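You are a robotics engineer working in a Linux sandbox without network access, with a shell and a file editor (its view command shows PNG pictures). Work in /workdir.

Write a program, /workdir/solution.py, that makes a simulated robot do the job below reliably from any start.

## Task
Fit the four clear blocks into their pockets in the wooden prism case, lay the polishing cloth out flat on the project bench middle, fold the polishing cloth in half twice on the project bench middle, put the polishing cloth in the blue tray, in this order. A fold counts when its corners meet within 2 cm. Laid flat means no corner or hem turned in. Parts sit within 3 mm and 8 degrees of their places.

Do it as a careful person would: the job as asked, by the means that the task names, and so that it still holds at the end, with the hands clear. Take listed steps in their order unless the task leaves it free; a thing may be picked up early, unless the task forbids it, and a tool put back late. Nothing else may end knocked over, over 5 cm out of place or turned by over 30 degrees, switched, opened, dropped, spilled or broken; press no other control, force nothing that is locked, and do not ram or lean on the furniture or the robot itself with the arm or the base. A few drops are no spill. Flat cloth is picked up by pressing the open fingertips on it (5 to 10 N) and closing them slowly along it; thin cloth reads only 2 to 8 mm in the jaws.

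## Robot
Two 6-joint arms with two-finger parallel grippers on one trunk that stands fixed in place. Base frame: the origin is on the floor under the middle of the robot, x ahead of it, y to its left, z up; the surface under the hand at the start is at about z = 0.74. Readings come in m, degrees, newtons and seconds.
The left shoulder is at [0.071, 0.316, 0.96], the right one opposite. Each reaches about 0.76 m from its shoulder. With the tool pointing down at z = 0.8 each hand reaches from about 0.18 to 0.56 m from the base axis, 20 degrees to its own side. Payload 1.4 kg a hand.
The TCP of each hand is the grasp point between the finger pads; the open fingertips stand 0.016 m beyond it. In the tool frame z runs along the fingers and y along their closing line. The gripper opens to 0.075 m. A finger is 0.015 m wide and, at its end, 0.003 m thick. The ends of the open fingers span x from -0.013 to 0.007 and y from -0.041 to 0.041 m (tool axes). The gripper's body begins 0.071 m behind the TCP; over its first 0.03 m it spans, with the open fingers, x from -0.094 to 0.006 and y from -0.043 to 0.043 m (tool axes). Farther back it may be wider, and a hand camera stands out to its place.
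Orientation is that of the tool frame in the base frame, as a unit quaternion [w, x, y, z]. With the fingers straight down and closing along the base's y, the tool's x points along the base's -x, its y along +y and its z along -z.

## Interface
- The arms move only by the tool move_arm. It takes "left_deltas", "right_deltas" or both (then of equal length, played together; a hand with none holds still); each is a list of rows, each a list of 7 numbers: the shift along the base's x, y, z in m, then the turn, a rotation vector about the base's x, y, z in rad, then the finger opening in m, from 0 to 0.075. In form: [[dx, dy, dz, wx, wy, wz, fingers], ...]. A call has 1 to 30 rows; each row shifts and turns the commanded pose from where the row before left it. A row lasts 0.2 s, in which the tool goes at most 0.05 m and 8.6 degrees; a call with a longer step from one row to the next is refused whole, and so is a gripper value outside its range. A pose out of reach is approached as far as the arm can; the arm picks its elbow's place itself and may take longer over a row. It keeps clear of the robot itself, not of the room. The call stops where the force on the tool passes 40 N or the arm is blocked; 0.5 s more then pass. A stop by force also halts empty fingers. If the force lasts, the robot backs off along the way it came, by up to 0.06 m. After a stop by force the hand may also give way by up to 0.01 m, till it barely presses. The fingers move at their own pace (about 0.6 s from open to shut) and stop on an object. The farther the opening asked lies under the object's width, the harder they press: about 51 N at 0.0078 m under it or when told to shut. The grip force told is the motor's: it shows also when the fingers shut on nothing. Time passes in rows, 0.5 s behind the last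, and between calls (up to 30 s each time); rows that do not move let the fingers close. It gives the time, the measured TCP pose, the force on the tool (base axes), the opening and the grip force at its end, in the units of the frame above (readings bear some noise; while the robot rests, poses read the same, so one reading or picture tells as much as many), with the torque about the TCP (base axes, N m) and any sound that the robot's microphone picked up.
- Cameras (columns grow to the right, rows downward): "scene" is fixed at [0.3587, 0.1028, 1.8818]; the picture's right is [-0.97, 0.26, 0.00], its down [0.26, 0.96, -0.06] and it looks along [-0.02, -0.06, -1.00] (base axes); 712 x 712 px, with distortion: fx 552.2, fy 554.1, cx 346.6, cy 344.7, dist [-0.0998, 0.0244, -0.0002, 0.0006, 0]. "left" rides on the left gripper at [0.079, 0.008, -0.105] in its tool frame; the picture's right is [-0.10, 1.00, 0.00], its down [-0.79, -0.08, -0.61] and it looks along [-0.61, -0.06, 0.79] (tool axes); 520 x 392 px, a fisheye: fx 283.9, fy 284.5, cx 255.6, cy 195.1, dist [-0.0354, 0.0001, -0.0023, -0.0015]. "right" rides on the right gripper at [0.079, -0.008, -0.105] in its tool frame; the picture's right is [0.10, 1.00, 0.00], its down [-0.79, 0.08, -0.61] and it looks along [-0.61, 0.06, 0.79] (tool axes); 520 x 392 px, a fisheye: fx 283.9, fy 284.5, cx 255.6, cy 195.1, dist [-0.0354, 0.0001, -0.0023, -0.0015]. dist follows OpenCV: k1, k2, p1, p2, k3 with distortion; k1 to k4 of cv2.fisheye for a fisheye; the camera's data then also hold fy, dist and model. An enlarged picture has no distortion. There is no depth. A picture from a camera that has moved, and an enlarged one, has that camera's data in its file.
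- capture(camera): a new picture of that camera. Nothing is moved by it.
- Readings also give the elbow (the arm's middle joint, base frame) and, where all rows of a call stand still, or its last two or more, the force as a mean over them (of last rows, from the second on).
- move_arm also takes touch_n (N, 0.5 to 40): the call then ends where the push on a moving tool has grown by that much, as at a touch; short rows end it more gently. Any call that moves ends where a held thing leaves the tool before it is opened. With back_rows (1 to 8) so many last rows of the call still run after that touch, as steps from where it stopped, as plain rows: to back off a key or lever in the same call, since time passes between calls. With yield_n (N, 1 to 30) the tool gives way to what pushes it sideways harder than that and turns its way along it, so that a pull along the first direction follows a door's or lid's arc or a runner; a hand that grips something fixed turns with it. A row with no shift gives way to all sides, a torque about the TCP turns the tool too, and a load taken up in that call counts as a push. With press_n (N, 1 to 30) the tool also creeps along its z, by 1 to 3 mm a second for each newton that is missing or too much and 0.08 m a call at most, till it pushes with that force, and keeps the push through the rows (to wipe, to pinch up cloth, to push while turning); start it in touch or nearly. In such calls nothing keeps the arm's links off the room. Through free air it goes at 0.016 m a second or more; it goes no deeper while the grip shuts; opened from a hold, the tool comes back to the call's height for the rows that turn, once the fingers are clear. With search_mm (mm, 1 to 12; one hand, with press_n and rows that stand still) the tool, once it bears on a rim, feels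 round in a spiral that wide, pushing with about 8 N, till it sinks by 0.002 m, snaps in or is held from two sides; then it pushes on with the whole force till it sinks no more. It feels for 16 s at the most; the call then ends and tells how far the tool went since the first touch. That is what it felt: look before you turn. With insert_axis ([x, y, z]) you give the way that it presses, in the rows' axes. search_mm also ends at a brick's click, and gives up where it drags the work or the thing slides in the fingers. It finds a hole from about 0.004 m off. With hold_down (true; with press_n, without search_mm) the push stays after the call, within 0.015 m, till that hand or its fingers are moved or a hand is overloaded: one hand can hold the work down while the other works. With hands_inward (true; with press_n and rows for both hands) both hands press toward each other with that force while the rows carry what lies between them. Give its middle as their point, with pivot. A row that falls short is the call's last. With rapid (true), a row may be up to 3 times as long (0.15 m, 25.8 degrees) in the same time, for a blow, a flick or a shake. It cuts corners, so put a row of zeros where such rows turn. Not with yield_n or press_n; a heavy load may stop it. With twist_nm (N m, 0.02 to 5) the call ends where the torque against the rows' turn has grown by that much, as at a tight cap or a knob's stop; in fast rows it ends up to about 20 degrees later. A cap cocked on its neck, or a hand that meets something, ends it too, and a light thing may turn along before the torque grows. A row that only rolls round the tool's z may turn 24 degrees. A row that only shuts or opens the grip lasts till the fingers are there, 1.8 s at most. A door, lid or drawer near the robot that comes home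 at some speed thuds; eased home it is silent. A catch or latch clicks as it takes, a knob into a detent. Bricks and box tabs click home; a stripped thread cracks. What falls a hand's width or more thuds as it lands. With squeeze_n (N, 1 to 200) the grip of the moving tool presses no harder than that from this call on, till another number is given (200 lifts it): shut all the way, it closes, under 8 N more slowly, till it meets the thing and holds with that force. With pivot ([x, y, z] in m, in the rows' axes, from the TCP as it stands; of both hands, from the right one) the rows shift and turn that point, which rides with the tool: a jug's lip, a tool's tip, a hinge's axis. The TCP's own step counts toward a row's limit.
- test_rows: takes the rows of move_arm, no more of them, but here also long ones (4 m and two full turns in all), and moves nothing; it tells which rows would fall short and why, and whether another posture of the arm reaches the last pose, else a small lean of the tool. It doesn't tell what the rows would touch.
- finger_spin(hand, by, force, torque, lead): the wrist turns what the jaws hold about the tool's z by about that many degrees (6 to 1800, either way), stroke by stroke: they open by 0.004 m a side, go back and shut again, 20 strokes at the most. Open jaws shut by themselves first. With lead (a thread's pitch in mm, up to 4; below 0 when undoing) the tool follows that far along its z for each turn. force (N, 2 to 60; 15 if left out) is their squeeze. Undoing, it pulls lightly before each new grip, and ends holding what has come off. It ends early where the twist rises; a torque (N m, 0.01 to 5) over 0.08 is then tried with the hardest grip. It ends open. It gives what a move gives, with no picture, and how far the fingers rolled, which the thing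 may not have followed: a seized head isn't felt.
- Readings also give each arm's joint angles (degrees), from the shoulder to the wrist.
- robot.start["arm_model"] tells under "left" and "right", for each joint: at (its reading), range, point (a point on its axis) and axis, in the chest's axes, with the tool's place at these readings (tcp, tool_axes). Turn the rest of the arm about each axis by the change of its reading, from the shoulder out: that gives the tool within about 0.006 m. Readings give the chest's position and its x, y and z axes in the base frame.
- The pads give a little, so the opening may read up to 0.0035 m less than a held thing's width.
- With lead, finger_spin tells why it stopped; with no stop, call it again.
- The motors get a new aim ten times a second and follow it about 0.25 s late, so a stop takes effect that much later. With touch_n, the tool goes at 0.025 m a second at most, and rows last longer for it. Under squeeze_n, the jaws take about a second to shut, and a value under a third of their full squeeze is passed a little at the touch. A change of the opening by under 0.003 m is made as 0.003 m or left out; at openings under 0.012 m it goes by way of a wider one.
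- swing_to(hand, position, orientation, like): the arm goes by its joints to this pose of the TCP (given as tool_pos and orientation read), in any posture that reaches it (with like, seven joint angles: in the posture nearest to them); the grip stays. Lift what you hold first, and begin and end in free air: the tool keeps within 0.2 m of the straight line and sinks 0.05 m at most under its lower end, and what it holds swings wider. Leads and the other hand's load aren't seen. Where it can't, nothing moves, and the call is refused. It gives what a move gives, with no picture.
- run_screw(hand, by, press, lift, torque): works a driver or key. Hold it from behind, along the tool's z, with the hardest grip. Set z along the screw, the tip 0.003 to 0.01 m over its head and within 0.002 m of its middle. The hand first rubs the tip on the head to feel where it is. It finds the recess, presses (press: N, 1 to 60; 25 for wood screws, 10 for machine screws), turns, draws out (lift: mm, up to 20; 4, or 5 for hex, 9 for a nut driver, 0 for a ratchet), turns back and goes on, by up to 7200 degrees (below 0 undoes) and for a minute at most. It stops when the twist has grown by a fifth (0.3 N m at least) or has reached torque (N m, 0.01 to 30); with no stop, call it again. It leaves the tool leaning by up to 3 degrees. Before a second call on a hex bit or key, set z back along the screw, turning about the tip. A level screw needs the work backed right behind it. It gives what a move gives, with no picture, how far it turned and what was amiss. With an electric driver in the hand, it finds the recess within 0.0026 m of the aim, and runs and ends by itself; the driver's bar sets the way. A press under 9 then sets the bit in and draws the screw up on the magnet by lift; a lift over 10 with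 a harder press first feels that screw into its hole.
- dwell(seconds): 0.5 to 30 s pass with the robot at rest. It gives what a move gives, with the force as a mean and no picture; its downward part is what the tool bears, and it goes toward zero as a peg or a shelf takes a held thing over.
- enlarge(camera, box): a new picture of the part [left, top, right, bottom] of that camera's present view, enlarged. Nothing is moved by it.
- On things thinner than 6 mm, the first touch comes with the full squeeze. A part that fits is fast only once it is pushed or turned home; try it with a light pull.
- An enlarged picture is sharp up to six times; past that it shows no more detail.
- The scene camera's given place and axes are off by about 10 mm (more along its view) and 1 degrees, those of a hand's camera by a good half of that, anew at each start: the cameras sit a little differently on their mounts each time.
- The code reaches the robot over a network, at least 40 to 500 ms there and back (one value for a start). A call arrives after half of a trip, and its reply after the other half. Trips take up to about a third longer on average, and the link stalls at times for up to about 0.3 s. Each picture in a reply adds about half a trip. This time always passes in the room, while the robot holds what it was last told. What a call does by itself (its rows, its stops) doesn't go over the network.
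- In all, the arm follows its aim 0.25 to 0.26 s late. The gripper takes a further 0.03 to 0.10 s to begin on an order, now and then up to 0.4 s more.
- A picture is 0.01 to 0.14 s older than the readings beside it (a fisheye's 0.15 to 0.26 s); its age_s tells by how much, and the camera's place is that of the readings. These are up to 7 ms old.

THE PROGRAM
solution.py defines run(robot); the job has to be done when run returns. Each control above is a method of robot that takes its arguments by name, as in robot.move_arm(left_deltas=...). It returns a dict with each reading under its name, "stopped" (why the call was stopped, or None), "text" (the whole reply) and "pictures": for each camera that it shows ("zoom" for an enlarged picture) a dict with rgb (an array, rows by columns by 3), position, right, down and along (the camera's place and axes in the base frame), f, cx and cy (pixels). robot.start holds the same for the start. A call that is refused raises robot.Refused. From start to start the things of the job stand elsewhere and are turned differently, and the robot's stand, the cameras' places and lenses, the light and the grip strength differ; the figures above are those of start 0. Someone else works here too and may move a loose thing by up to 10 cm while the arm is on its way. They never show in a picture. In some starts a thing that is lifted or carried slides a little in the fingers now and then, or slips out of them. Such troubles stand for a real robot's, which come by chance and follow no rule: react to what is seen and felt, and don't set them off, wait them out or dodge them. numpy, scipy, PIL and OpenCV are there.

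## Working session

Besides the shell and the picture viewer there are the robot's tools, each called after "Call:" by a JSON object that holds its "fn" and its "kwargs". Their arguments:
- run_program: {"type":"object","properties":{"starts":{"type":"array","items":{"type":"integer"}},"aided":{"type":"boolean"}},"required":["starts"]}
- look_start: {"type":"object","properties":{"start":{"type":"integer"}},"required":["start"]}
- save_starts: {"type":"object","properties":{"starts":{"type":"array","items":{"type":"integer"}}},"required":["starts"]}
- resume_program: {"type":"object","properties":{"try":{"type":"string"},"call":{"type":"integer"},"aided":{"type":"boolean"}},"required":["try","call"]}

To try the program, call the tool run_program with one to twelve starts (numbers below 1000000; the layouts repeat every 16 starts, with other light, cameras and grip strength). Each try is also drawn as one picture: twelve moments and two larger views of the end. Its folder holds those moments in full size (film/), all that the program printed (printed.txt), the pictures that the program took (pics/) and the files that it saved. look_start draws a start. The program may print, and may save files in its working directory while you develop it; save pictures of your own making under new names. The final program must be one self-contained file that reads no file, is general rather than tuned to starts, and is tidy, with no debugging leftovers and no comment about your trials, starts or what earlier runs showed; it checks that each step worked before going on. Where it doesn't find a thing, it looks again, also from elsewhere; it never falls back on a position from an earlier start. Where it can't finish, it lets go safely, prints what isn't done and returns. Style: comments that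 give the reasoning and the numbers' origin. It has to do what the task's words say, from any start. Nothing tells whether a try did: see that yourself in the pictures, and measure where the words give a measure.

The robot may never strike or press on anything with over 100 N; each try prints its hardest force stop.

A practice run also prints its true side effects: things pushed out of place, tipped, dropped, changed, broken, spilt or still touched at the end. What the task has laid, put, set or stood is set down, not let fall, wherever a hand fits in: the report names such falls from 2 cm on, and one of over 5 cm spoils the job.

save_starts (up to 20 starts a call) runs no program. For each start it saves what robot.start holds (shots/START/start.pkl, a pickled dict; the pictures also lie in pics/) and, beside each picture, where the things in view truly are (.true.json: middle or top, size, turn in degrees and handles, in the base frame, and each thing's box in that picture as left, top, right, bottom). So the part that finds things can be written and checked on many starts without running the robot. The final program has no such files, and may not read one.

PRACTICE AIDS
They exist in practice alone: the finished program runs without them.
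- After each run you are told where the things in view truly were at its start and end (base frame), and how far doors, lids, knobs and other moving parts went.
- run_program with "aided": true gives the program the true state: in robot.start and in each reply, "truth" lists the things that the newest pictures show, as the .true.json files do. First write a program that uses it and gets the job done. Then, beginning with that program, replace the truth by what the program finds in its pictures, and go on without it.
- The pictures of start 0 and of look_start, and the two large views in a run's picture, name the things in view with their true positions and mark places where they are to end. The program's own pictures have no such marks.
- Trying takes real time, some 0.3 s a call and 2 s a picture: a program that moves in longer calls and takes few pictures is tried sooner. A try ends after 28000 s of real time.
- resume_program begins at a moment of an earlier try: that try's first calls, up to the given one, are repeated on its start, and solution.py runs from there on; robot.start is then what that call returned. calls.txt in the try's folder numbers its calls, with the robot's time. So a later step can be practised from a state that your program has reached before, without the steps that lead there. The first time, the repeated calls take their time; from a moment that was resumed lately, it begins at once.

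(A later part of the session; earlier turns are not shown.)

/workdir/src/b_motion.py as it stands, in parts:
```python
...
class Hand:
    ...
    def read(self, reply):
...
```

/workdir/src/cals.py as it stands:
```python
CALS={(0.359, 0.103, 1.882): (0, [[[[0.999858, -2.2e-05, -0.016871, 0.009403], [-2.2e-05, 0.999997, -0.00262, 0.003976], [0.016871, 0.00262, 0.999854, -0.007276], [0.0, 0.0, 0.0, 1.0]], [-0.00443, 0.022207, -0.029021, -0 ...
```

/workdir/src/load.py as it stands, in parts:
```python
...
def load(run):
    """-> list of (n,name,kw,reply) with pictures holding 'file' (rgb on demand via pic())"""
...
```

View /workdir/v/a.png

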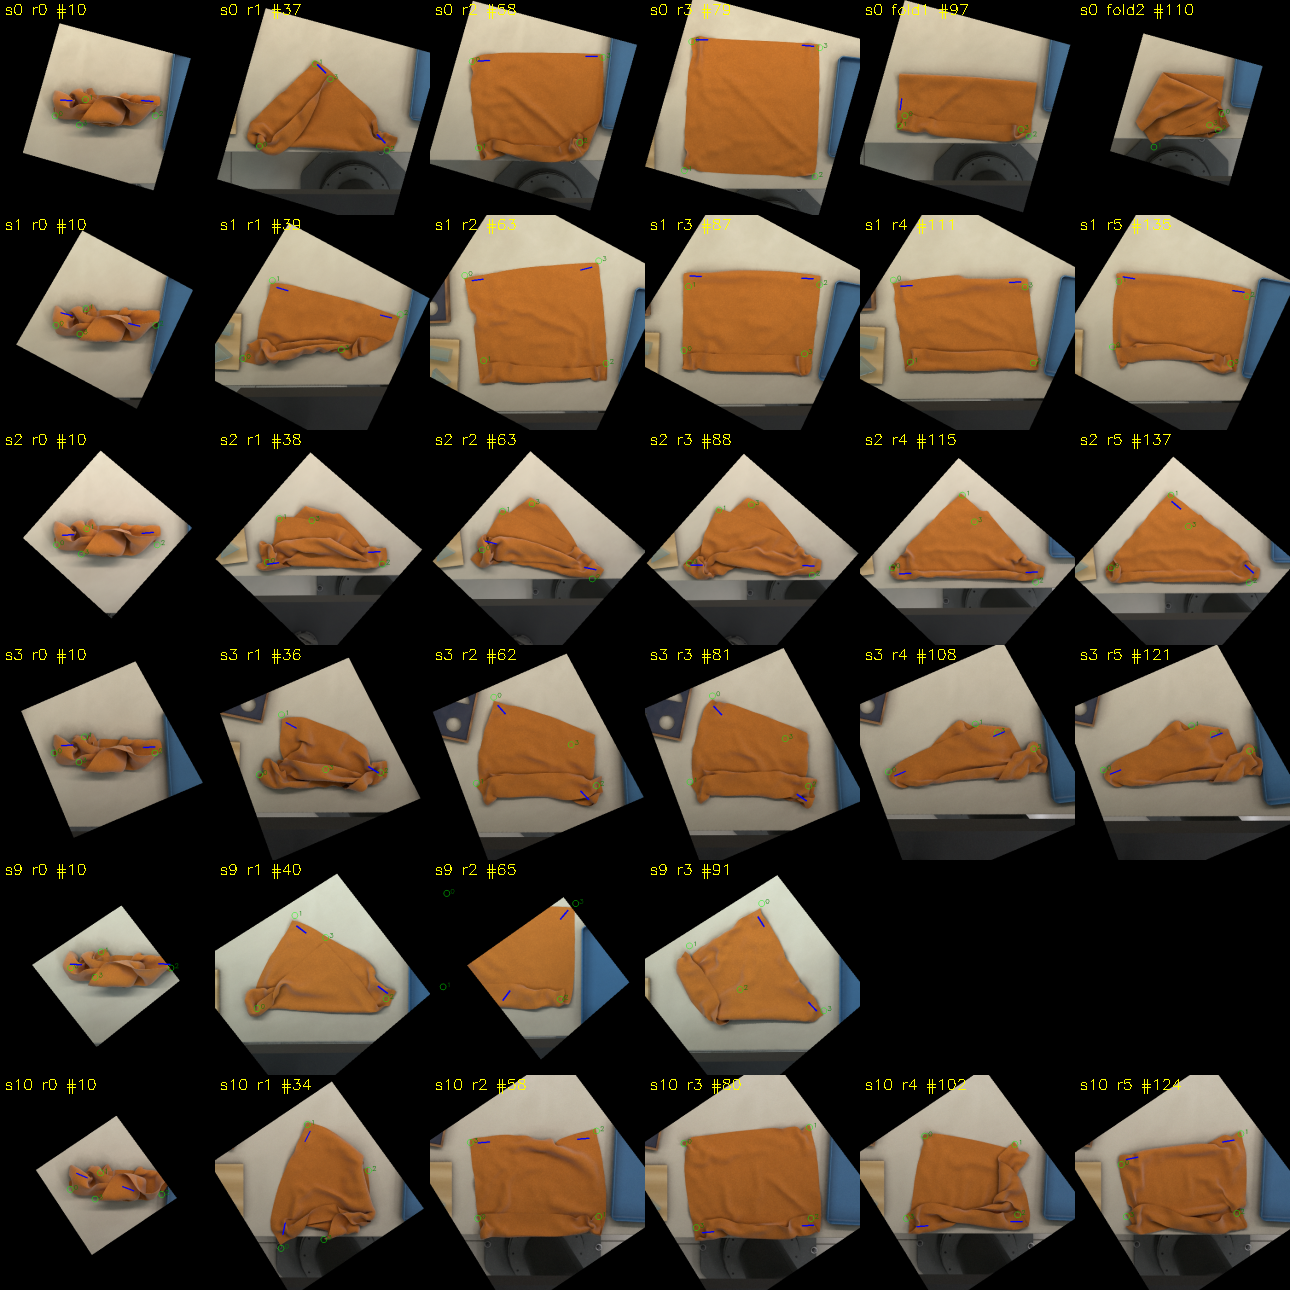

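```bash
cd /workdir; python3 - <<'E'
import json,numpy as np,glob
def corners(c,s,yaw):
    a=np.radians(yaw); R=np.array([[np.cos(a),-np.sin(a)],[np.sin(a),np.cos(a)]]); return np.array(c[:2])+(np.array([[1,1],[1,-1],[-1,-1],[-1,1]])*np.array(s[:2])/2)@R.T
for s in range(16):
    T={}
    for f in glob.glob(f'shots/{s}/pics/*.true.json'):
        for t in json.load(open(f))['things']: T[t['name']]=t
    tr=T['blue tray']; ca=T['wooden prism case']; bo=T['prism board']; cl=T['polishing cloth']; z=T.get('project bench middle')
    ct,cc,cb=[corners(t['centre'],t['size'],t['yaw']) for t in (tr,ca,bo)]
    print(s,'zone',z and z['top'][:2],'tray',tr['centre'][:2],tr['yaw'],'edge %.3f'%ct[:,1].max(),'case x %.2f-%.2f y>%.3f'%(cc[:,0].min(),cc[:,0].max(),cc[:,1].min()),'board x %.2f-%.2f y>%.3f'%(cb[:,0].min(),cb[:,0].max(),cb[:,1].min()),'cloth',cl['centre'][:2],[k for k in T if k not in ('blue tray','wooden prism case','prism board','polishing cloth','cloth tray','project bench middle') and 'block' not in k and 'prism' not in k])
E
cat src/t31.py; python3 - <<'E'
exec(open('/workdir/src/cals.py').read())
print({v[0]:v[3] for v in CALS.values()})
E
grep -n "TRAY" src/c_fit.py | head; sed -n 1,60p src/c_fit.py
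```

```text
0 zone None tray [0.451, -0.242] -96.0 edge -0.099 case x 0.51-0.71 y>0.293 board x 0.30-0.44 y>0.348 cloth [0.446, 0.063] []
1 zone [0.39, 0.208] tray [0.323, -0.115] -101.0 edge 0.037 case x 0.38-0.53 y>0.470 board x 0.19-0.35 y>0.444 cloth [0.346, 0.164] []
2 zone [0.44, 0.258] tray [0.411, -0.144] -91.0 edge -0.012 case x 0.43-0.62 y>0.566 board x 0.22-0.39 y>0.440 cloth [0.396, 0.213] []
3 zone [0.39, 0.208] tray [0.33, -0.138] -86.0 edge 0.001 case x 0.39-0.57 y>0.361 board x 0.19-0.34 y>0.450 cloth [0.346, 0.163] []
4 zone None tray [0.437, -0.179] -104.0 edge -0.021 case x 0.47-0.68 y>0.321 board x 0.28-0.43 y>0.392 cloth [0.446, 0.113] []
5 zone [0.49, 0.108] tray [0.425, -0.159] -96.0 edge -0.016 case x 0.48-0.66 y>0.294 board x 0.30-0.44 y>0.350 cloth [0.446, 0.064] []
6 zone None tray [0.317, -0.072] -96.0 edge 0.071 case x 0.36-0.58 y>0.484 board x 0.17-0.33 y>0.480 cloth [0.346, 0.213] []
7 zone [0.49, 0.108] tray [0.425, -0.175] -83.0 edge -0.030 case x 0.47-0.67 y>0.386 board x 0.30-0.44 y>0.348 cloth [0.445, 0.066] []
8 zone [0.39, 0.258] tray [0.331, -0.141] -101.0 edge 0.011 case x 0.40-0.55 y>0.437 board x 0.20-0.34 y>0.498 cloth [0.346, 0.213] []
9 zone [0.39, 0.258] tray [0.309, -0.127] -91.0 edge 0.005 case x 0.37-0.53 y>0.591 board x 0.20-0.34 y>0.498 cloth [0.346, 0.213] []
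10 zone [0.49, 0.108] tray [0.417, -0.199] -93.0 edge -0.062 case x 0.48-0.66 y>0.346 board x 0.30-0.44 y>0.348 cloth [0.446, 0.065] []
11 zone [0.49, 0.108] tray [0.407, -0.223] -93.0 edge -0.086 case x 0.46-0.64 y>0.365 board x 0.29-0.44 y>0.339 cloth [0.446, 0.063] []
12 zone [0.44, 0.258] tray [0.371, -0.008] -89.0 edge 0.124 case x 0.41-0.62 y>0.384 board x 0.25-0.39 y>0.498 cloth [0.395, 0.214] []
13 zone [0.44, 0.208] tray [0.382, -0.097] -100.0 edge 0.054 case x 0.41-0.59 y>0.522 board x 0.25-0.39 y>0.448 cloth [0.396, 0.166] []
14 zone [0.39, 0.208] tray [0.317, -0.178] -90.0 edge -0.048 case x 0.37-0.52 y>0.439 board x 0.19-0.35 y>0.421 cloth [0.346, 0.163] []
15 zone [0.39, 0.208] tray [0.329, -0.192] -94.0 edge -0.053 case x 0.36-0.58 y>0.357 board x 0.18-0.32 y>0.444 cloth [0.346, 0.163] []
from rp import *
import pickle
C=pickle.load(open('/workdir/v/cal6.pkl','rb')); out={}
def key(L): return tuple(np.round(L[0][3]['pictures']['scene']['position'],3).tolist())
for s in C:
    L=load(f'/workdir/runs/006_start{s}'); print(s,[type(x).__name__ for x in C[s]])
    out[key(L)]=(s,[[np.round(a,6).tolist() for a in h] for h in C[s][0]],np.round(C[s][1],6).tolist(),None)
for f in sorted(glob.glob('/workdir/runs/0*_start*/log.pkl')):
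    d=os.path.dirname(f); L=load(d); cal=[kw for n,name,kw,r in L if name=='note:cal' and 'hands' in kw]
    if cal and L[0][3].get('pictures') and L[0][3].get('t',0)==0:
        s=int(d.split('start')[1]); out[key(L)]=(s,[[np.round(a,6).tolist() for a in h] for h in cal[0]['hands']],np.round(cal[0]['scene'],6).tolist(),(float(cal[0]['front']),float(cal[0]['left'])) if 'front' in cal[0] else None)
print(sorted((v[0],v[3]) for v in out.values()))
open('/workdir/src/cals.py','w').write('CALS='+repr(out)+'\n')
{0: (0.261, 0.6980000000000007), 1: (0.14400000000000002, 0.7970000000000008), 3: (0.14100000000000001, 0.7970000000000008), 5: (0.255, 0.7010000000000007), 7: (0.243, 0.7250000000000008), 9: (0.138, 0.8540000000000009), 10: (0.258, 0.6980000000000007), 12: (0.21, 0.8420000000000009), 2: (0.20700000000000002, 0.8480000000000009)}
148:TRAY_SIDE, TRAY_HEIGHT = 0.259, 0.025
149:TRAY = Prism(np.concatenate([arc(0.01, 90 * i, 90 * i + 90, 3) + corner
150:                             for i, corner in enumerate(rectangle(TRAY_SIDE - 0.02, TRAY_SIDE - 0.02))]),
151:             0, TRAY_HEIGHT, 0.004, taper=0.002)
263:    if shape is TRAY:
264:        image, patches = np.clip(warmth(plan.rgb), -0.2, 0.02), [(TRAY.outline, 0.0)]


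# ---------------------------------------------------------------------------
# Rigid things: their shapes, and fitting these to the edges in pictures.
# Sizes were measured in enlarged pictures of the things.
# ---------------------------------------------------------------------------

def arc(radius, first, last, pieces):
    angles = np.linspace(first, last, pieces + 1) * DEG
    return radius * np.c_[np.cos(angles), np.sin(angles)]


def rectangle(length, width):
    return np.array([[1, 1], [-1, 1], [-1, -1], [1, -1]]) * vec(length, width) / 2


def sides_of(polygon):
    """Unit directions and outward normals of an anticlockwise polygon's sides."""
    ways = np.roll(polygon, -1, 0) - polygon
    ways = ways / np.linalg.norm(ways, axis=1, keepdims=True)
    return ways, np.c_[ways[:, 1], -ways[:, 0]]


def outside_by(polygon, points):
    """How far points lie beyond the sides of a convex polygon (below 0: inside)."""
    normals = sides_of(polygon)[1]
    return (np.asarray(points)[..., :2] @ normals.T - (polygon * normals).sum(1)).max(-1)


def widened(polygon, by):
    normals = sides_of(polygon)[1]
    before = np.roll(normals, 1, 0)
    return polygon + by * (normals + before) / (1 + (normals * before).sum(1, keepdims=True))


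def at_height(points, z):
    return np.c_[points, np.broadcast_to(z, len(points))]


def round_the_rim(polygon, spacing):
    """Points along a polygon's sides, with each one's side direction and outward normal (3D)."""
    lengths = np.linalg.norm(np.roll(polygon, -1, 0) - polygon, axis=1)
    counts = np.maximum(1, (lengths / spacing).astype(int))
    side = np.repeat(np.arange(len(polygon)), counts)
    share = np.concatenate([(np.arange(n) + 0.5) / n for n in counts])
    ways, normals = sides_of(polygon)
    return (polygon[side] + ways[side] * (share * lengths[side])[:, None],
            at_height(ways[side], 0), at_height(normals[side], 0))


def warmth(rgb):
    """Red against blue: high on wood and bench, low on foam and tray."""
    return (rgb[..., 0] - rgb[..., 2]) / (rgb.sum(-1) + 30)


def lack_of_tint(rgb):
    """Red against green: the clear blocks lower it on bench, wood and foam alike."""
    return 2 * (rgb[..., 0] - rgb[..., 1]) / (rgb.sum(-1) + 30)
```

```bash
cd /workdir && ls && wc -l src/*.py
```

```text
__pycache__
both.sh
build.sh
log.txt
mk.sh
pics
runs
shots
solution.py
src
start0
v
   275 src/a_geom.py
   264 src/b_motion.py
   292 src/c_fit.py
     1 src/cals.py
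    23 src/cm.py
    14 src/cx.py
    86 src/d_calib.py
    53 src/dev.py
    42 src/e1.py
    50 src/e10.py
    36 src/e10b.py
    67 src/e11.py
    53 src/e11b.py
    46 src/e12.py
    31 src/e12b.py
    41 src/e13.py
    26 src/e13b.py
    46 src/e14.py
    31 src/e14b.py
    43 src/e15.py
    28 src/e15b.py
    37 src/e16.py
    22 src/e16b.py
    47 src/e17.py
    32 src/e17b.py
    45 src/e18.py
    30 src/e18b.py
    40 src/e19.py
    25 src/e19b.py
    33 src/e2.py
    41 src/e20.py
    26 src/e20b.py
    46 src/e21.py
    31 src/e21b.py
    40 src/e22.py
    25 src/e22b.py
    25 src/e3.py
    28 src/e4.py
    24 src/e5.py
    10 src/e6.py
     5 src/e7.py
    96 src/e8.py
    78 src/e9.py
    75 src/e_room.py
    99 src/f_blocks.py
   172 src/g_plan.py
   135 src/h_setup.py
     8 src/hm.py
   361 src/i_blockjob.py
    70 src/j_cloth.py
    28 src/k0.py
    23 src/k1.py
   149 src/k_clothhands.py
    33 src/load.py
     7 src/m1.py
   113 src/m2.py
    34 src/m3.py
    20 src/m4.py
    27 src/m5.py
    24 src/m6.py
    31 src/m7.py
    15 src/mont.py
    41 src/rp.py
    14 src/t1.py
    26 src/t10.py
    29 src/t11.py
     5 src/t12.py
    19 src/t13.py
     9 src/t14.py
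    13 src/t15.py
    24 src/t16.py
    21 src/t17.py
    10 src/t18.py
    12 src/t19.py
    16 src/t2.py
    18 src/t20.py
    14 src/t21.py
    16 src/t22.py
     9 src/t23.py
    11 src/t24.py
    27 src/t3.py
    16 src/t30.py
    13 src/t31.py
    21 src/t32.py
    12 src/t33.py
     8 src/t34.py
     6 src/t35.py
     5 src/t36.py
    45 src/t4.py
    14 src/t5.py
    32 src/t6.py
    19 src/t7.py
    15 src/t8.py
    18 src/t9.py
  4316 total
```

```bash
cd /workdir && cat src/a_geom.py src/b_motion.py
```

```text
import functools
import itertools
import math
import re
from collections import namedtuple

import cv2
import numpy as np
from scipy import linalg, ndimage
from scipy.optimize import least_squares, linear_sum_assignment
from scipy.spatial.distance import cdist
from scipy.spatial.transform import Rotation

# ---------------------------------------------------------------------------
# Geometry. Poses are 4 x 4 matrices; lengths are in m and angles in rad.
# ---------------------------------------------------------------------------

DEG = math.pi / 180
EX, EY, EZ = np.eye(3)
BENCH_Z = 0.74        # the bench's top, from the robot's description
TIP = 0.016           # the fingertips stand this far beyond the TCP
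OPEN = 0.075          # the widest opening of a gripper


def vec(*values):
    return np.array(values, float)


def unit(v):
    return v / (np.linalg.norm(v) + 1e-12)


def cross2(a, b):
    return a[..., 0] * b[..., 1] - a[..., 1] * b[..., 0]


def heading(v):
    return np.arctan2(v[1], v[0])


def along(angle):
    """The level unit vector with this heading."""
    return vec(math.cos(angle), math.sin(angle), 0.0)


def wrap(angle, period=2 * math.pi):
    return (angle + period / 2) % period - period / 2


def turn(rotvec):
    return cv2.Rodrigues(np.asarray(rotvec, float))[0]


def rotvec_of(R):
    return Rotation.from_matrix(R).as_rotvec()


def pose(R=None, p=(0, 0, 0)):
    T = np.eye(4)
    if R is not None:
        T[:3, :3] = R
    T[:3, 3] = p
    return T


def inverse(T):
    return pose(T[:3, :3].T, -T[:3, :3].T @ T[:3, 3])


def apply(T, points):
    return np.asarray(points) @ T[:3, :3].T + T[:3, 3]


def shifted(T, shift):
    return pose(T[:3, :3], T[:3, 3] + shift)


def raised(T, dz):
    return shifted(T, EZ * dz)


def nudged(T, x):
    """T turned by x[3:] about its own origin and shifted by x[:3] (outer axes)."""
    return pose(turn(x[3:6]) @ T[:3, :3], T[:3, 3] + x[:3])


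def gap(A, B):
    """The six numbers for which nudged(A, gap) is B."""
    return np.r_[B[:3, 3] - A[:3, 3], rotvec_of(B[:3, :3] @ A[:3, :3].T)]


def level_pose(x, y, z, yaw):
    return pose(turn(EZ * yaw), (x, y, z))


def tool_axes(facing, lean=0.0):
    """Fingers down, the hand's camera looking toward the heading `facing`, the jaws
    closing across it. `lean` swings the fingertips forward, about the closing line."""
    return turn(EZ * facing) @ turn(EY * (math.pi - lean))


# ---------------------------------------------------------------------------
# The arm. The numbers are robot.start["arm_model"] of the left arm, turned back
# to zero readings, in the base frame; the right arm is its mirror image.
# ---------------------------------------------------------------------------

JOINT_POINTS = np.array([[0.06, 0.3, 0.96], [0.08, 0.3, 0.96], [0.08, 0.3, 1.224],
                         [0.02, 0.3, 1.469], [0.02, 0.3, 1.543], [0.02, 0.3, 1.543]])
JOINT_AXES = np.array([-EZ, EY, EY, EY, -EX, EY])
TOOL_AT_ZERO = pose(np.array([[1.0, 0, 0], [0, 0, -1], [0, 1, 0]]), (0.064, 0.1337, 1.543))
JOINT_LOW = vec(-148, -88, 2, -88, 2, -118) * DEG
JOINT_HIGH = vec(173, 118, 175, 88, 178, 118) * DEG
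MIRROR = np.diag([1.0, -1.0, 1.0, 1.0])


def link_frames(q):
    """How far each link of the left arm is carried from its place at zero readings."""
    frames, T = [], np.eye(4)
    for angle, point, axis in zip(q, JOINT_POINTS, JOINT_AXES):
        R = turn(axis * angle)
        T = T @ pose(R, point - R @ point)
        frames.append(T)
    return frames


def forward(side, q):
    T = link_frames(q)[-1] @ TOOL_AT_ZERO
    return T if side == "left" else MIRROR @ T @ MIRROR


def joints_for(side, T):
    """The elbow-up joint angles for a tool pose, limits aside; too far off, the arm is straight."""
    if side == "right":
        T = MIRROR @ T @ MIRROR
    wrist = apply(T, apply(inverse(TOOL_AT_ZERO), JOINT_POINTS[5])) - JOINT_POINTS[0]
    azimuth = heading(wrist)
    R = turn(-EZ * azimuth) @ T[:3, :3]
    q5 = math.acos(np.clip(-R[1, 2], -1, 1))
    pitch = math.atan2(R[0, 2], R[2, 2]) % (2 * math.pi)
    upper, fore, crank, last = 0.264, math.hypot(0.06, 0.245), math.atan2(0.06, 0.245), 0.074
    r = math.hypot(wrist[0], wrist[1]) - 0.02 - last * math.sin(pitch)
    z = wrist[2] - last * math.cos(pitch)
    cosine = np.clip((r * r + z * z - upper ** 2 - fore ** 2) / (2 * upper * fore), -1, 1)
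    bend = math.acos(cosine)
    q2 = math.atan2(r, z) - math.atan2(fore * math.sin(bend), upper + fore * cosine)
    rest = turn(EX * q5) @ turn(-EY * pitch) @ R @ TOOL_AT_ZERO[:3, :3].T
    return vec(-azimuth, q2, bend + crank, pitch - q2 - bend - crank, q5,
               math.atan2(rest[0, 2], rest[0, 0]))


def spare(q):
    """By how much the tightest joint stays inside its range (< 0: out of reach).
    The elbow counts from 25 degrees, as the arm is stretched straight at 14."""
    return min((q - JOINT_LOW).min(), (JOINT_HIGH - q).min(), q[2] - 25 * DEG)


def box_points(low, high, counts):
    grid = np.meshgrid(*[np.linspace(a, b, n) for a, b, n in zip(low, high, counts)])
    return np.stack(grid, -1).reshape(-1, 3)


# A finger's corners (tool axes, y from its inner face): a wedge, measured in the hand's pictures.
FINGER = np.array([[0.006, 0, TIP], [0.006, 0.003, TIP], [-0.001, 0, TIP], [-0.001, 0.003, TIP],
                   [0.006, 0, -0.06], [0.006, 0.028, -0.06], [-0.055, 0, -0.06], [-0.055, 0.02, -0.06]])
# The hand behind its fingers (tool axes): the jaws' rail and body, the wrist, and the camera.
HAND_BODY = np.r_[box_points((-0.05, -0.055, -0.075), (0.008, 0.055, -0.06), (3, 5, 2)),
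                  box_points((-0.094, -0.043, -0.21), (0.006, 0.043, -0.071), (4, 3, 4)),
                  box_points((0.06, -0.028, -0.13), (0.1, 0.028, -0.092), (2, 3, 2))]


def fingers_at(opening):
    return [(FINGER + EY * opening / 2) * vec(1, side, 1) for side in (1, -1)]


def finger_points(opening):
    """Points along the fingers' edges, closest together toward the tips."""
    shares = vec(0, 0.06, 0.13, 0.22, 0.33, 0.48, 0.7, 1)[:, None, None]
    return np.concatenate([(finger[:4] + (finger[4:] - finger[:4]) * shares).reshape(-1, 3)
                           for finger in fingers_at(opening)])


HAND_OUTLINE = np.r_[HAND_BODY, finger_points(0.04)[::3]]


def distance_to_line(points, a, b):
    """From each point to the straight piece a-b."""
    share = np.clip((points - a) @ (b - a) / ((b - a) @ (b - a) + 1e-12), 0, 1)
    return np.linalg.norm(points - a - share[..., None] * (b - a), axis=-1)


def self_clearance(q):
    """How far the hand stays off the upper arm, the shoulder, the camera mast and the plate that
    carries the shoulders, beyond the margins at which test_rows begins to object."""
    frames = link_frames(q)
    points = apply(frames[-1] @ TOOL_AT_ZERO, HAND_OUTLINE)
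    x, y, z = points.T
    upper_arm = apply(frames[0], JOINT_POINTS[1]), apply(frames[1], JOINT_POINTS[2])
    return min(distance_to_line(points, *upper_arm).min() - 0.058,
               distance_to_line(points, JOINT_POINTS[0] - 0.08 * EZ, JOINT_POINTS[0]).min() - 0.078,
               np.hypot(x, y).min() - 0.09,
               np.max([x - 0.18, np.abs(y) - 0.45, 0.78 - z, z - 0.846], 0).min())


# ---------------------------------------------------------------------------
# Pictures
# ---------------------------------------------------------------------------

class View:
    """A picture with its lens. `given` is the camera pose that came with it (x right,
    y down, z along); `T` is the best knowledge of where the camera truly was."""

    def __init__(self, picture):
        self.rgb = picture["rgb"]
        self.size = vec(self.rgb.shape[1], self.rgb.shape[0])
        self.f = vec(picture["f"], picture.get("fy", picture["f"]))
        self.centre = vec(picture["cx"], picture["cy"])
        self.model = picture.get("model")
        self.dist = np.array(picture.get("dist", np.zeros(5)), float)
        u, _, vt = np.linalg.svd(np.array([picture["right"], picture["down"], picture["along"]]).T)
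        self.given = pose(u @ vt, picture["position"])
        self.T = self.given
        self.blind = None     # a mask of the pixels that the hand itself covers

    def pixels_of(self, local):
        """Pixels of points in the camera's own frame."""
        k, xy, z = self.dist, local[..., :2], local[..., 2:]
        if self.model == "fisheye":
            r = np.linalg.norm(xy, axis=-1, keepdims=True) + 1e-12
            a = np.arctan2(r, z)
            a2 = np.minimum(a * a, 2.0)
            xy = xy / r * a * (1 + a2 * (k[0] + a2 * (k[1] + a2 * (k[2] + a2 * k[3]))))
        else:
            xy = xy / np.maximum(z, 1e-4)
            if self.model:
                x, y = xy[..., 0], xy[..., 1]
                r2 = np.minimum(x * x + y * y, 2.0)
                gain = 1 + r2 * (k[0] + r2 * (k[1] + r2 * k[4]))
                xy = np.stack([x * gain + 2 * k[2] * x * y + k[3] * (r2 + 2 * x * x),
                               y * gain + 2 * k[3] * x * y + k[2] * (r2 + 2 * y * y)], -1)
        return xy * self.f + self.centre

    def project(self, points):
        return self.pixels_of(apply(inverse(self.T), points))

    def rays(self, pixels):
        """Unit directions (base axes) in which these pixels look."""
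        pixels = np.asarray(pixels, float)
        xy = ((pixels - self.centre) / self.f).reshape(-1, 1, 2)
        if self.model == "fisheye":
            xy = cv2.fisheye.undistortPoints(xy, np.eye(3), self.dist)
        elif self.model:
            xy = cv2.undistortPoints(xy, np.eye(3), self.dist)
        d = np.c_[xy.reshape(-1, 2), np.ones(len(xy))] @ self.T[:3, :3].T
        return (d / np.linalg.norm(d, axis=1, keepdims=True)).reshape(pixels.shape[:-1] + (3,))

    def on_level(self, pixels, z):
        """Where these pixels' rays meet the level plane at height z."""
        d = self.rays(pixels)
        return self.T[:3, 3] + d * ((z - self.T[2, 3]) / np.minimum(d[..., 2:], -1e-3))

    def shows(self, pixels, margin=2):
        return np.all((pixels >= margin) & (pixels <= self.size - 1 - margin), axis=-1)

    def hidden(self, pixels):
        if self.blind is None:
            return np.zeros(pixels.shape[:-1], bool)
        cells = np.clip(np.round(pixels), 0, self.size - 1).astype(int)
        return self.blind[cells[..., 1], cells[..., 0]] > 0


def sample(image, pixels):
    """Bilinear values of an image at an array of pixel places."""
    flat = np.ascontiguousarray(pixels, np.float32).reshape(-1, pixels.shape[-2], 2)
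    values = cv2.remap(image, flat, None, cv2.INTER_LINEAR, borderMode=cv2.BORDER_REPLICATE)
    return values.reshape(pixels.shape[:-1] + image.shape[2:])


# ---------------------------------------------------------------------------
# Moving the arms
# ---------------------------------------------------------------------------

class Trouble(Exception):
    """A step that cannot be finished."""


# Where the camera sits on the left tool, from the robot's description.
CAMERA_AXES = np.array([[-0.0975, 0.9952, 0.0], [-0.7869, -0.0771, -0.6122], [-0.6093, -0.0597, 0.7907]])
CAMERA_MOUNT = pose(Rotation.from_matrix(CAMERA_AXES.T).as_matrix(), (0.0793, 0.0077, -0.1046))
# Measured on this kind of arm, joint by joint: friction leaves the motor this far short of its
# command, and the gears' play leaves the link this far short of the motor.
STICKING = vec(0.22, 0.8, 0.48, 0.35, 0.34, 0.35) * DEG
GEAR_PLAY = vec(0.145, 0.055, 0.0, 0.0, 0.07, 0.03) * DEG
LAG = STICKING + GEAR_PLAY
STIFFNESS = vec(80, 80, 80, 10, 10, 10)     # N m for each rad that a joint is held off its command


class Hand:
    """One arm. `at` is where its tool truly is, `aim` where it was last sent. Each joint's command
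    runs ahead of the aim by `lead`, in the way that the joint moves, to make up for its lag."""

    def __init__(self, side, reply):
        self.side = side
        self.sign = 1 if side == "left" else -1
        self.shoulder = JOINT_POINTS[0] * vec(1, self.sign, 1)
        self.mount = CAMERA_MOUNT if side == "left" else MIRROR @ CAMERA_MOUNT @ np.diag([-1.0, 1, 1, 1])
        self.drawn_mount = self.mount
        self.lens = View(reply["pictures"][side])
        self.base = np.eye(4)       # how the arm as a whole is out of place, and each joint's zero
        self.offsets = np.zeros(6)
        self.gear_side = np.zeros(6)
        self.lead = np.zeros(6)
        self.motors = None
        self.grip = OPEN
        self.read(reply)
        self.command = self.aim = self.reading

    def read(self, reply):
        w, x, y, z = reply[self.side + "_orientation"]
        self.reading = pose(Rotation.from_quat([x, y, z, w]).as_matrix(), reply[self.side + "_tool_pos"])
        self.opening = reply[self.side + "_opening"]
        self.force = np.array(reply.get(self.side + "_mean force", reply[self.side + "_force"]), float)
        motors = joints_for(self.side, self.reading)
        if self.motors is not None:
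            self.gear_side = np.clip(self.gear_side + (motors - self.motors) / (0.13 * DEG), -1, 1)
        self.motors = motors

    @property
    def links(self):
        """The joint angles, but for the offsets that calibration finds."""
        return self.motors - GEAR_PLAY * self.gear_side

    @property
    def at(self):
        return self.pose_at(self.links)

    def pose_at(self, q):
        return self.base @ forward(self.side, q + self.offsets)

    def joints(self, T):
        return joints_for(self.side, inverse(self.base) @ T) - self.offsets

    def own_view(self, picture):
        """A picture just taken by this hand's camera, with the fingers and their rail masked."""
        view = View(picture)
        view.T, view.links = self.at @ self.mount, self.links
        view.blind = np.zeros(view.rgb.shape[:2], np.uint8)
        rail = np.array([[x, y, -0.056] for x in (0.006, -0.03) for y in np.linspace(-0.065, 0.065, 7)])
        for part in fingers_at(self.opening) + [np.r_[rail, rail - 0.05 * EZ]]:
            padded = (part[:, None] + 0.0012 * np.r_[np.eye(3), -np.eye(3)]).reshape(-1, 3)
            pixels = np.clip(view.project(apply(self.at, padded)), -2e4, 2e4)
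            cv2.fillConvexPoly(view.blind, cv2.convexHull(np.round(pixels).astype(np.int32)), 1)
        view.blind[ndimage.binary_dilation(view.rgb.max(2) == 0, iterations=3)] = 1      # the lens's black corners
        return view

    def reaches(self, *poses, margin=2 * DEG):
        return all(spare(q) >= margin and self_clearance(q) > 0 for q in map(self.joints, poses))

    def bulk(self, T):
        """The hand and forearm at T, as the middles and radii of balls that cover them."""
        frames = link_frames(self.joints(T))
        elbow, wrist, palm = (apply(frames[i], JOINT_POINTS[i + 1]) * vec(1, self.sign, 1) for i in (1, 2, 3))
        return (np.r_[apply(T, HAND_OUTLINE), np.linspace(elbow, wrist, 6), [palm]],
                np.r_[np.full(len(HAND_OUTLINE), 0.008), np.full(7, 0.05)])

    def pressing(self, T, newtons):
        """The aim at which fingertips that rest on the bench at T press straight down, without sliding."""
        q = self.joints(T)
        heights = vec(*(apply(self.pose_at(q + 1e-4 * e), TIP * EZ)[2] for e in np.eye(6)))
        return self.pose_at(q - newtons * (heights - apply(T, TIP * EZ)[2]) / 1e-4 / STIFFNESS)

    def next_command(self, T):
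        """Takes T as the new aim. A joint's lead changes sides within about 0.15 degrees of travel."""
        q = self.joints(T)
        travel = q - self.joints(self.aim)
        limit = np.maximum(LAG, np.abs(self.lead) - np.abs(travel) / 4)
        self.lead = np.clip(self.lead + travel * LAG / (0.075 * DEG), -limit, limit)
        self.aim = T
        return forward(self.side, np.clip(q + self.lead, JOINT_LOW, JOINT_HIGH))

    def trim_lead(self):
        """Sets the leads so that the joints that are still off their aim move onto it."""
        error = self.joints(self.aim) - self.links
        way = np.sign(error)
        wanted = way * np.maximum(0.85 * LAG, way * (self.lead + 0.85 * error))
        self.lead = np.where(np.abs(error) > vec(0.025, 0.03, 0.04, 0.07, 0.07, 0.12) * DEG, wanted, self.lead)


def space_between(first, second):
    return (cdist(first[0], second[0]) - first[1][:, None] - second[1]).min()


def between(A, B, share):
    return nudged(A, gap(A, B) * share)


def rows_needed(A, B, speed):
    """Rows last 0.2 s and may hold 0.05 m and 8.6 degrees; some of that is left for the lead."""
    step = gap(A, B)
    return max(1, math.ceil(max(np.linalg.norm(step[:3]) / min(0.2 * speed, 0.04),
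                                np.linalg.norm(step[3:]) / (7 * DEG)) - 1e-6))


def line(A, B, speed=0.2, rows=None):
    rows = rows or rows_needed(A, B, speed)
    return [between(A, B, (i + 1) / rows) for i in range(rows)]


def sweep(hand, A, B, speed=0.2):
    """A way from A to B that turns the wrist as the joints allow. The TCP swings round the shoulder;
    where that leaves the reach it follows the joints' own arc, but never goes lower."""
    qa, qb = hand.joints(A), hand.joints(B)
    shoulder = hand.shoulder * vec(1, 1, 0)
    a, b = (vec(np.linalg.norm(p[:2]), heading(p), p[2]) for p in (A[:3, 3] - shoulder, B[:3, 3] - shoulder))
    rows = rows_needed(A, B, speed)
    while True:
        shares = np.arange(1, rows + 1)[:, None] / rows
        arc = [hand.pose_at(q) for q in qa + (qb - qa) * shares]
        way = [pose(T[:3, :3], shoulder + along(azimuth) * radius + EZ * z)
               for T, (radius, azimuth, z) in zip(arc, a + (b - a) * shares)]
        if min(spare(hand.joints(T)) for T in way) < min(DEG, spare(qa), spare(qb)) - 1e-6:
            way = [raised(T, max(0, S[2, 3] - T[2, 3])) for T, S in zip(arc, way)]
        if all(rows_needed(P, Q, speed) == 1 for P, Q in zip([A] + way, way)) or rows > 150:
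            return way
        rows += 1 + rows // 8


def eased(start, way):
    """The way with its last row drawn out over three, so that the arm does not swing past."""
    before = way[-2] if len(way) > 1 else start
    return way[:-1] + [between(before, way[-1], share) for share in (0.62, 0.9, 1.0)]


class Rig:
    """The robot, moved and seen in true base coordinates as far as they are known."""

    def __init__(self, robot):
        self.robot = robot
        self.left, self.right = Hand("left", robot.start), Hand("right", robot.start)
        self.hands = (self.left, self.right)
        self.scene = View(robot.start["pictures"]["scene"])

    def note(self, reply):
        for hand in self.hands:
            hand.read(reply)
        return reply

    def play(self, ways, grips=None, **options):
        """Moves hands through lists of true poses, one a row. `grips` gives a hand one opening,
        or one for each row. Returns why the move was stopped, or None."""
        count = max(len(way) for way in ways.values())
        grips = {hand: np.clip(np.broadcast_to((grips or {}).get(hand, hand.grip), count), 0, OPEN) for hand in ways}
        done = 0
        while done < count:
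            deltas, passed = {hand.side + "_deltas": [] for hand in ways}, {hand: [] for hand in ways}
            for i in range(done, done + math.ceil((count - done) / math.ceil((count - done) / 30))):
                for hand, way in ways.items():
                    step = gap(hand.command, hand.next_command(way[min(i, len(way) - 1)]))
                    step /= max(1, np.linalg.norm(step[:3]) / 0.0495, np.linalg.norm(step[3:]) / (8.5 * DEG))
                    hand.command, hand.grip = nudged(hand.command, step), float(grips[hand][i])
                    deltas[hand.side + "_deltas"].append([float(v) for v in step] + [hand.grip])
                    passed[hand].append((hand.command, hand.aim, hand.lead, hand.grip))
                done = i + 1
            reply = self.note(self.robot.move_arm(**deltas, **options))
            short = re.search(r"(left|right) hand out of reach.*?row (\d+)", reply["text"])
            if reply["stopped"] or short:
                for hand in ways:
                    if short:       # the row that fell short was the call's last
                        hand.command, hand.aim, hand.lead, hand.grip = passed[hand][int(short[2]) - 1]
                    if not short or short[1] == hand.side:
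                        hand.command, hand.aim, hand.lead = hand.reading, hand.at, np.zeros(6)
                return reply["stopped"] or "out of reach"
        return None

    def move(self, hand, *poses, speed=0.2, grip=None, **options):
        """Straight moves through the poses."""
        way = []
        for T in poses:
            way += line(way[-1] if way else hand.aim, T, speed)
        return self.play({hand: eased(hand.aim, way)}, None if grip is None else {hand: grip}, **options)

    def home_in(self, hand, *poses, speed=0.06):
        """Moves through poses that lie along one way. While the joints keep their directions they keep
        their errors too, so what is missed at each pose is allowed for at the next. Gives that miss."""
        miss = np.zeros(3)
        for T in poses:
            if self.move(hand, shifted(T, -miss), speed=speed):
                break
            miss = np.clip(gap(hand.aim, hand.at)[:3], -0.004, 0.004)
        return miss

    def settle(self, *hands, within=0.001, tries=3):
        """Works off what friction has left of the last move."""
        for _ in range(tries):
            errors = {hand: gap(hand.at, hand.aim) for hand in hands}
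            off = [hand for hand, e in errors.items()
                   if np.linalg.norm(e[:3]) > within or np.linalg.norm(e[3:]) > within * 12]
            if not off:
                return
            for hand in off:
                hand.trim_lead()
            self.play({hand: [hand.aim] * 2 for hand in off})

    def set_grip(self, hand, opening, rows=1, **options):
        return self.play({hand: [hand.aim] * rows}, {hand: np.linspace(hand.grip, opening, rows + 1)[1:]}, **options)

    def allows(self, hand, way):
        """Asks the robot whether the hand can go through this way from where it is."""
        stride = max(3, math.ceil(len(way) / 28))
        marks = [hand.command] + [forward(hand.side, hand.joints(T)) for T in way[::-1][::stride][::-1]]
        rows = [[float(v) for v in gap(A, B)] + [hand.grip] for A, B in zip(marks, marks[1:])]
        try:
            return "fall short" not in self.robot.test_rows(**{hand.side + "_deltas": rows})["text"]
        except self.robot.Refused:
            return False

    def reset_command(self, hand):
        """Pressing leaves the command somewhere unknown; swing_to, in free air, sets it outright."""
        x, y, z, w = Rotation.from_matrix(hand.reading[:3, :3]).as_quat()
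        hand.command, hand.aim, hand.lead = hand.reading, hand.at, np.zeros(6)
        self.note(self.robot.swing_to(hand=hand.side, position=hand.command[:3, 3].tolist(),
                                      orientation=[float(v) for v in (w, x, y, z)]))

    def look(self, hand=None, points=None):
        """A new picture by a hand's camera, or by the scene camera; enlarged round any points given."""
        camera, lens = (hand.side, hand.lens) if hand else ("scene", self.scene)
        if points is None:
            picture = self.robot.capture(camera=camera)["pictures"][camera]
        else:
            pixels = lens.pixels_of(apply(inverse(hand.at @ hand.mount if hand else lens.T), points))
            low, high = pixels.min(0), pixels.max(0)
            half = np.clip((high - low).max() / 2, lens.size[0] / 14, lens.size[1] / 2 - 1)
            middle = np.clip((low + high) / 2, half, lens.size - 1 - half)
            box = [int(round(v)) for v in np.r_[middle - half, middle + half]]
            picture = self.robot.enlarge(camera=camera, box=box)["pictures"]["zoom"]
        if hand:
            return hand.own_view(picture)
        view = View(picture)
        view.T = self.scene.T
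        return view
```

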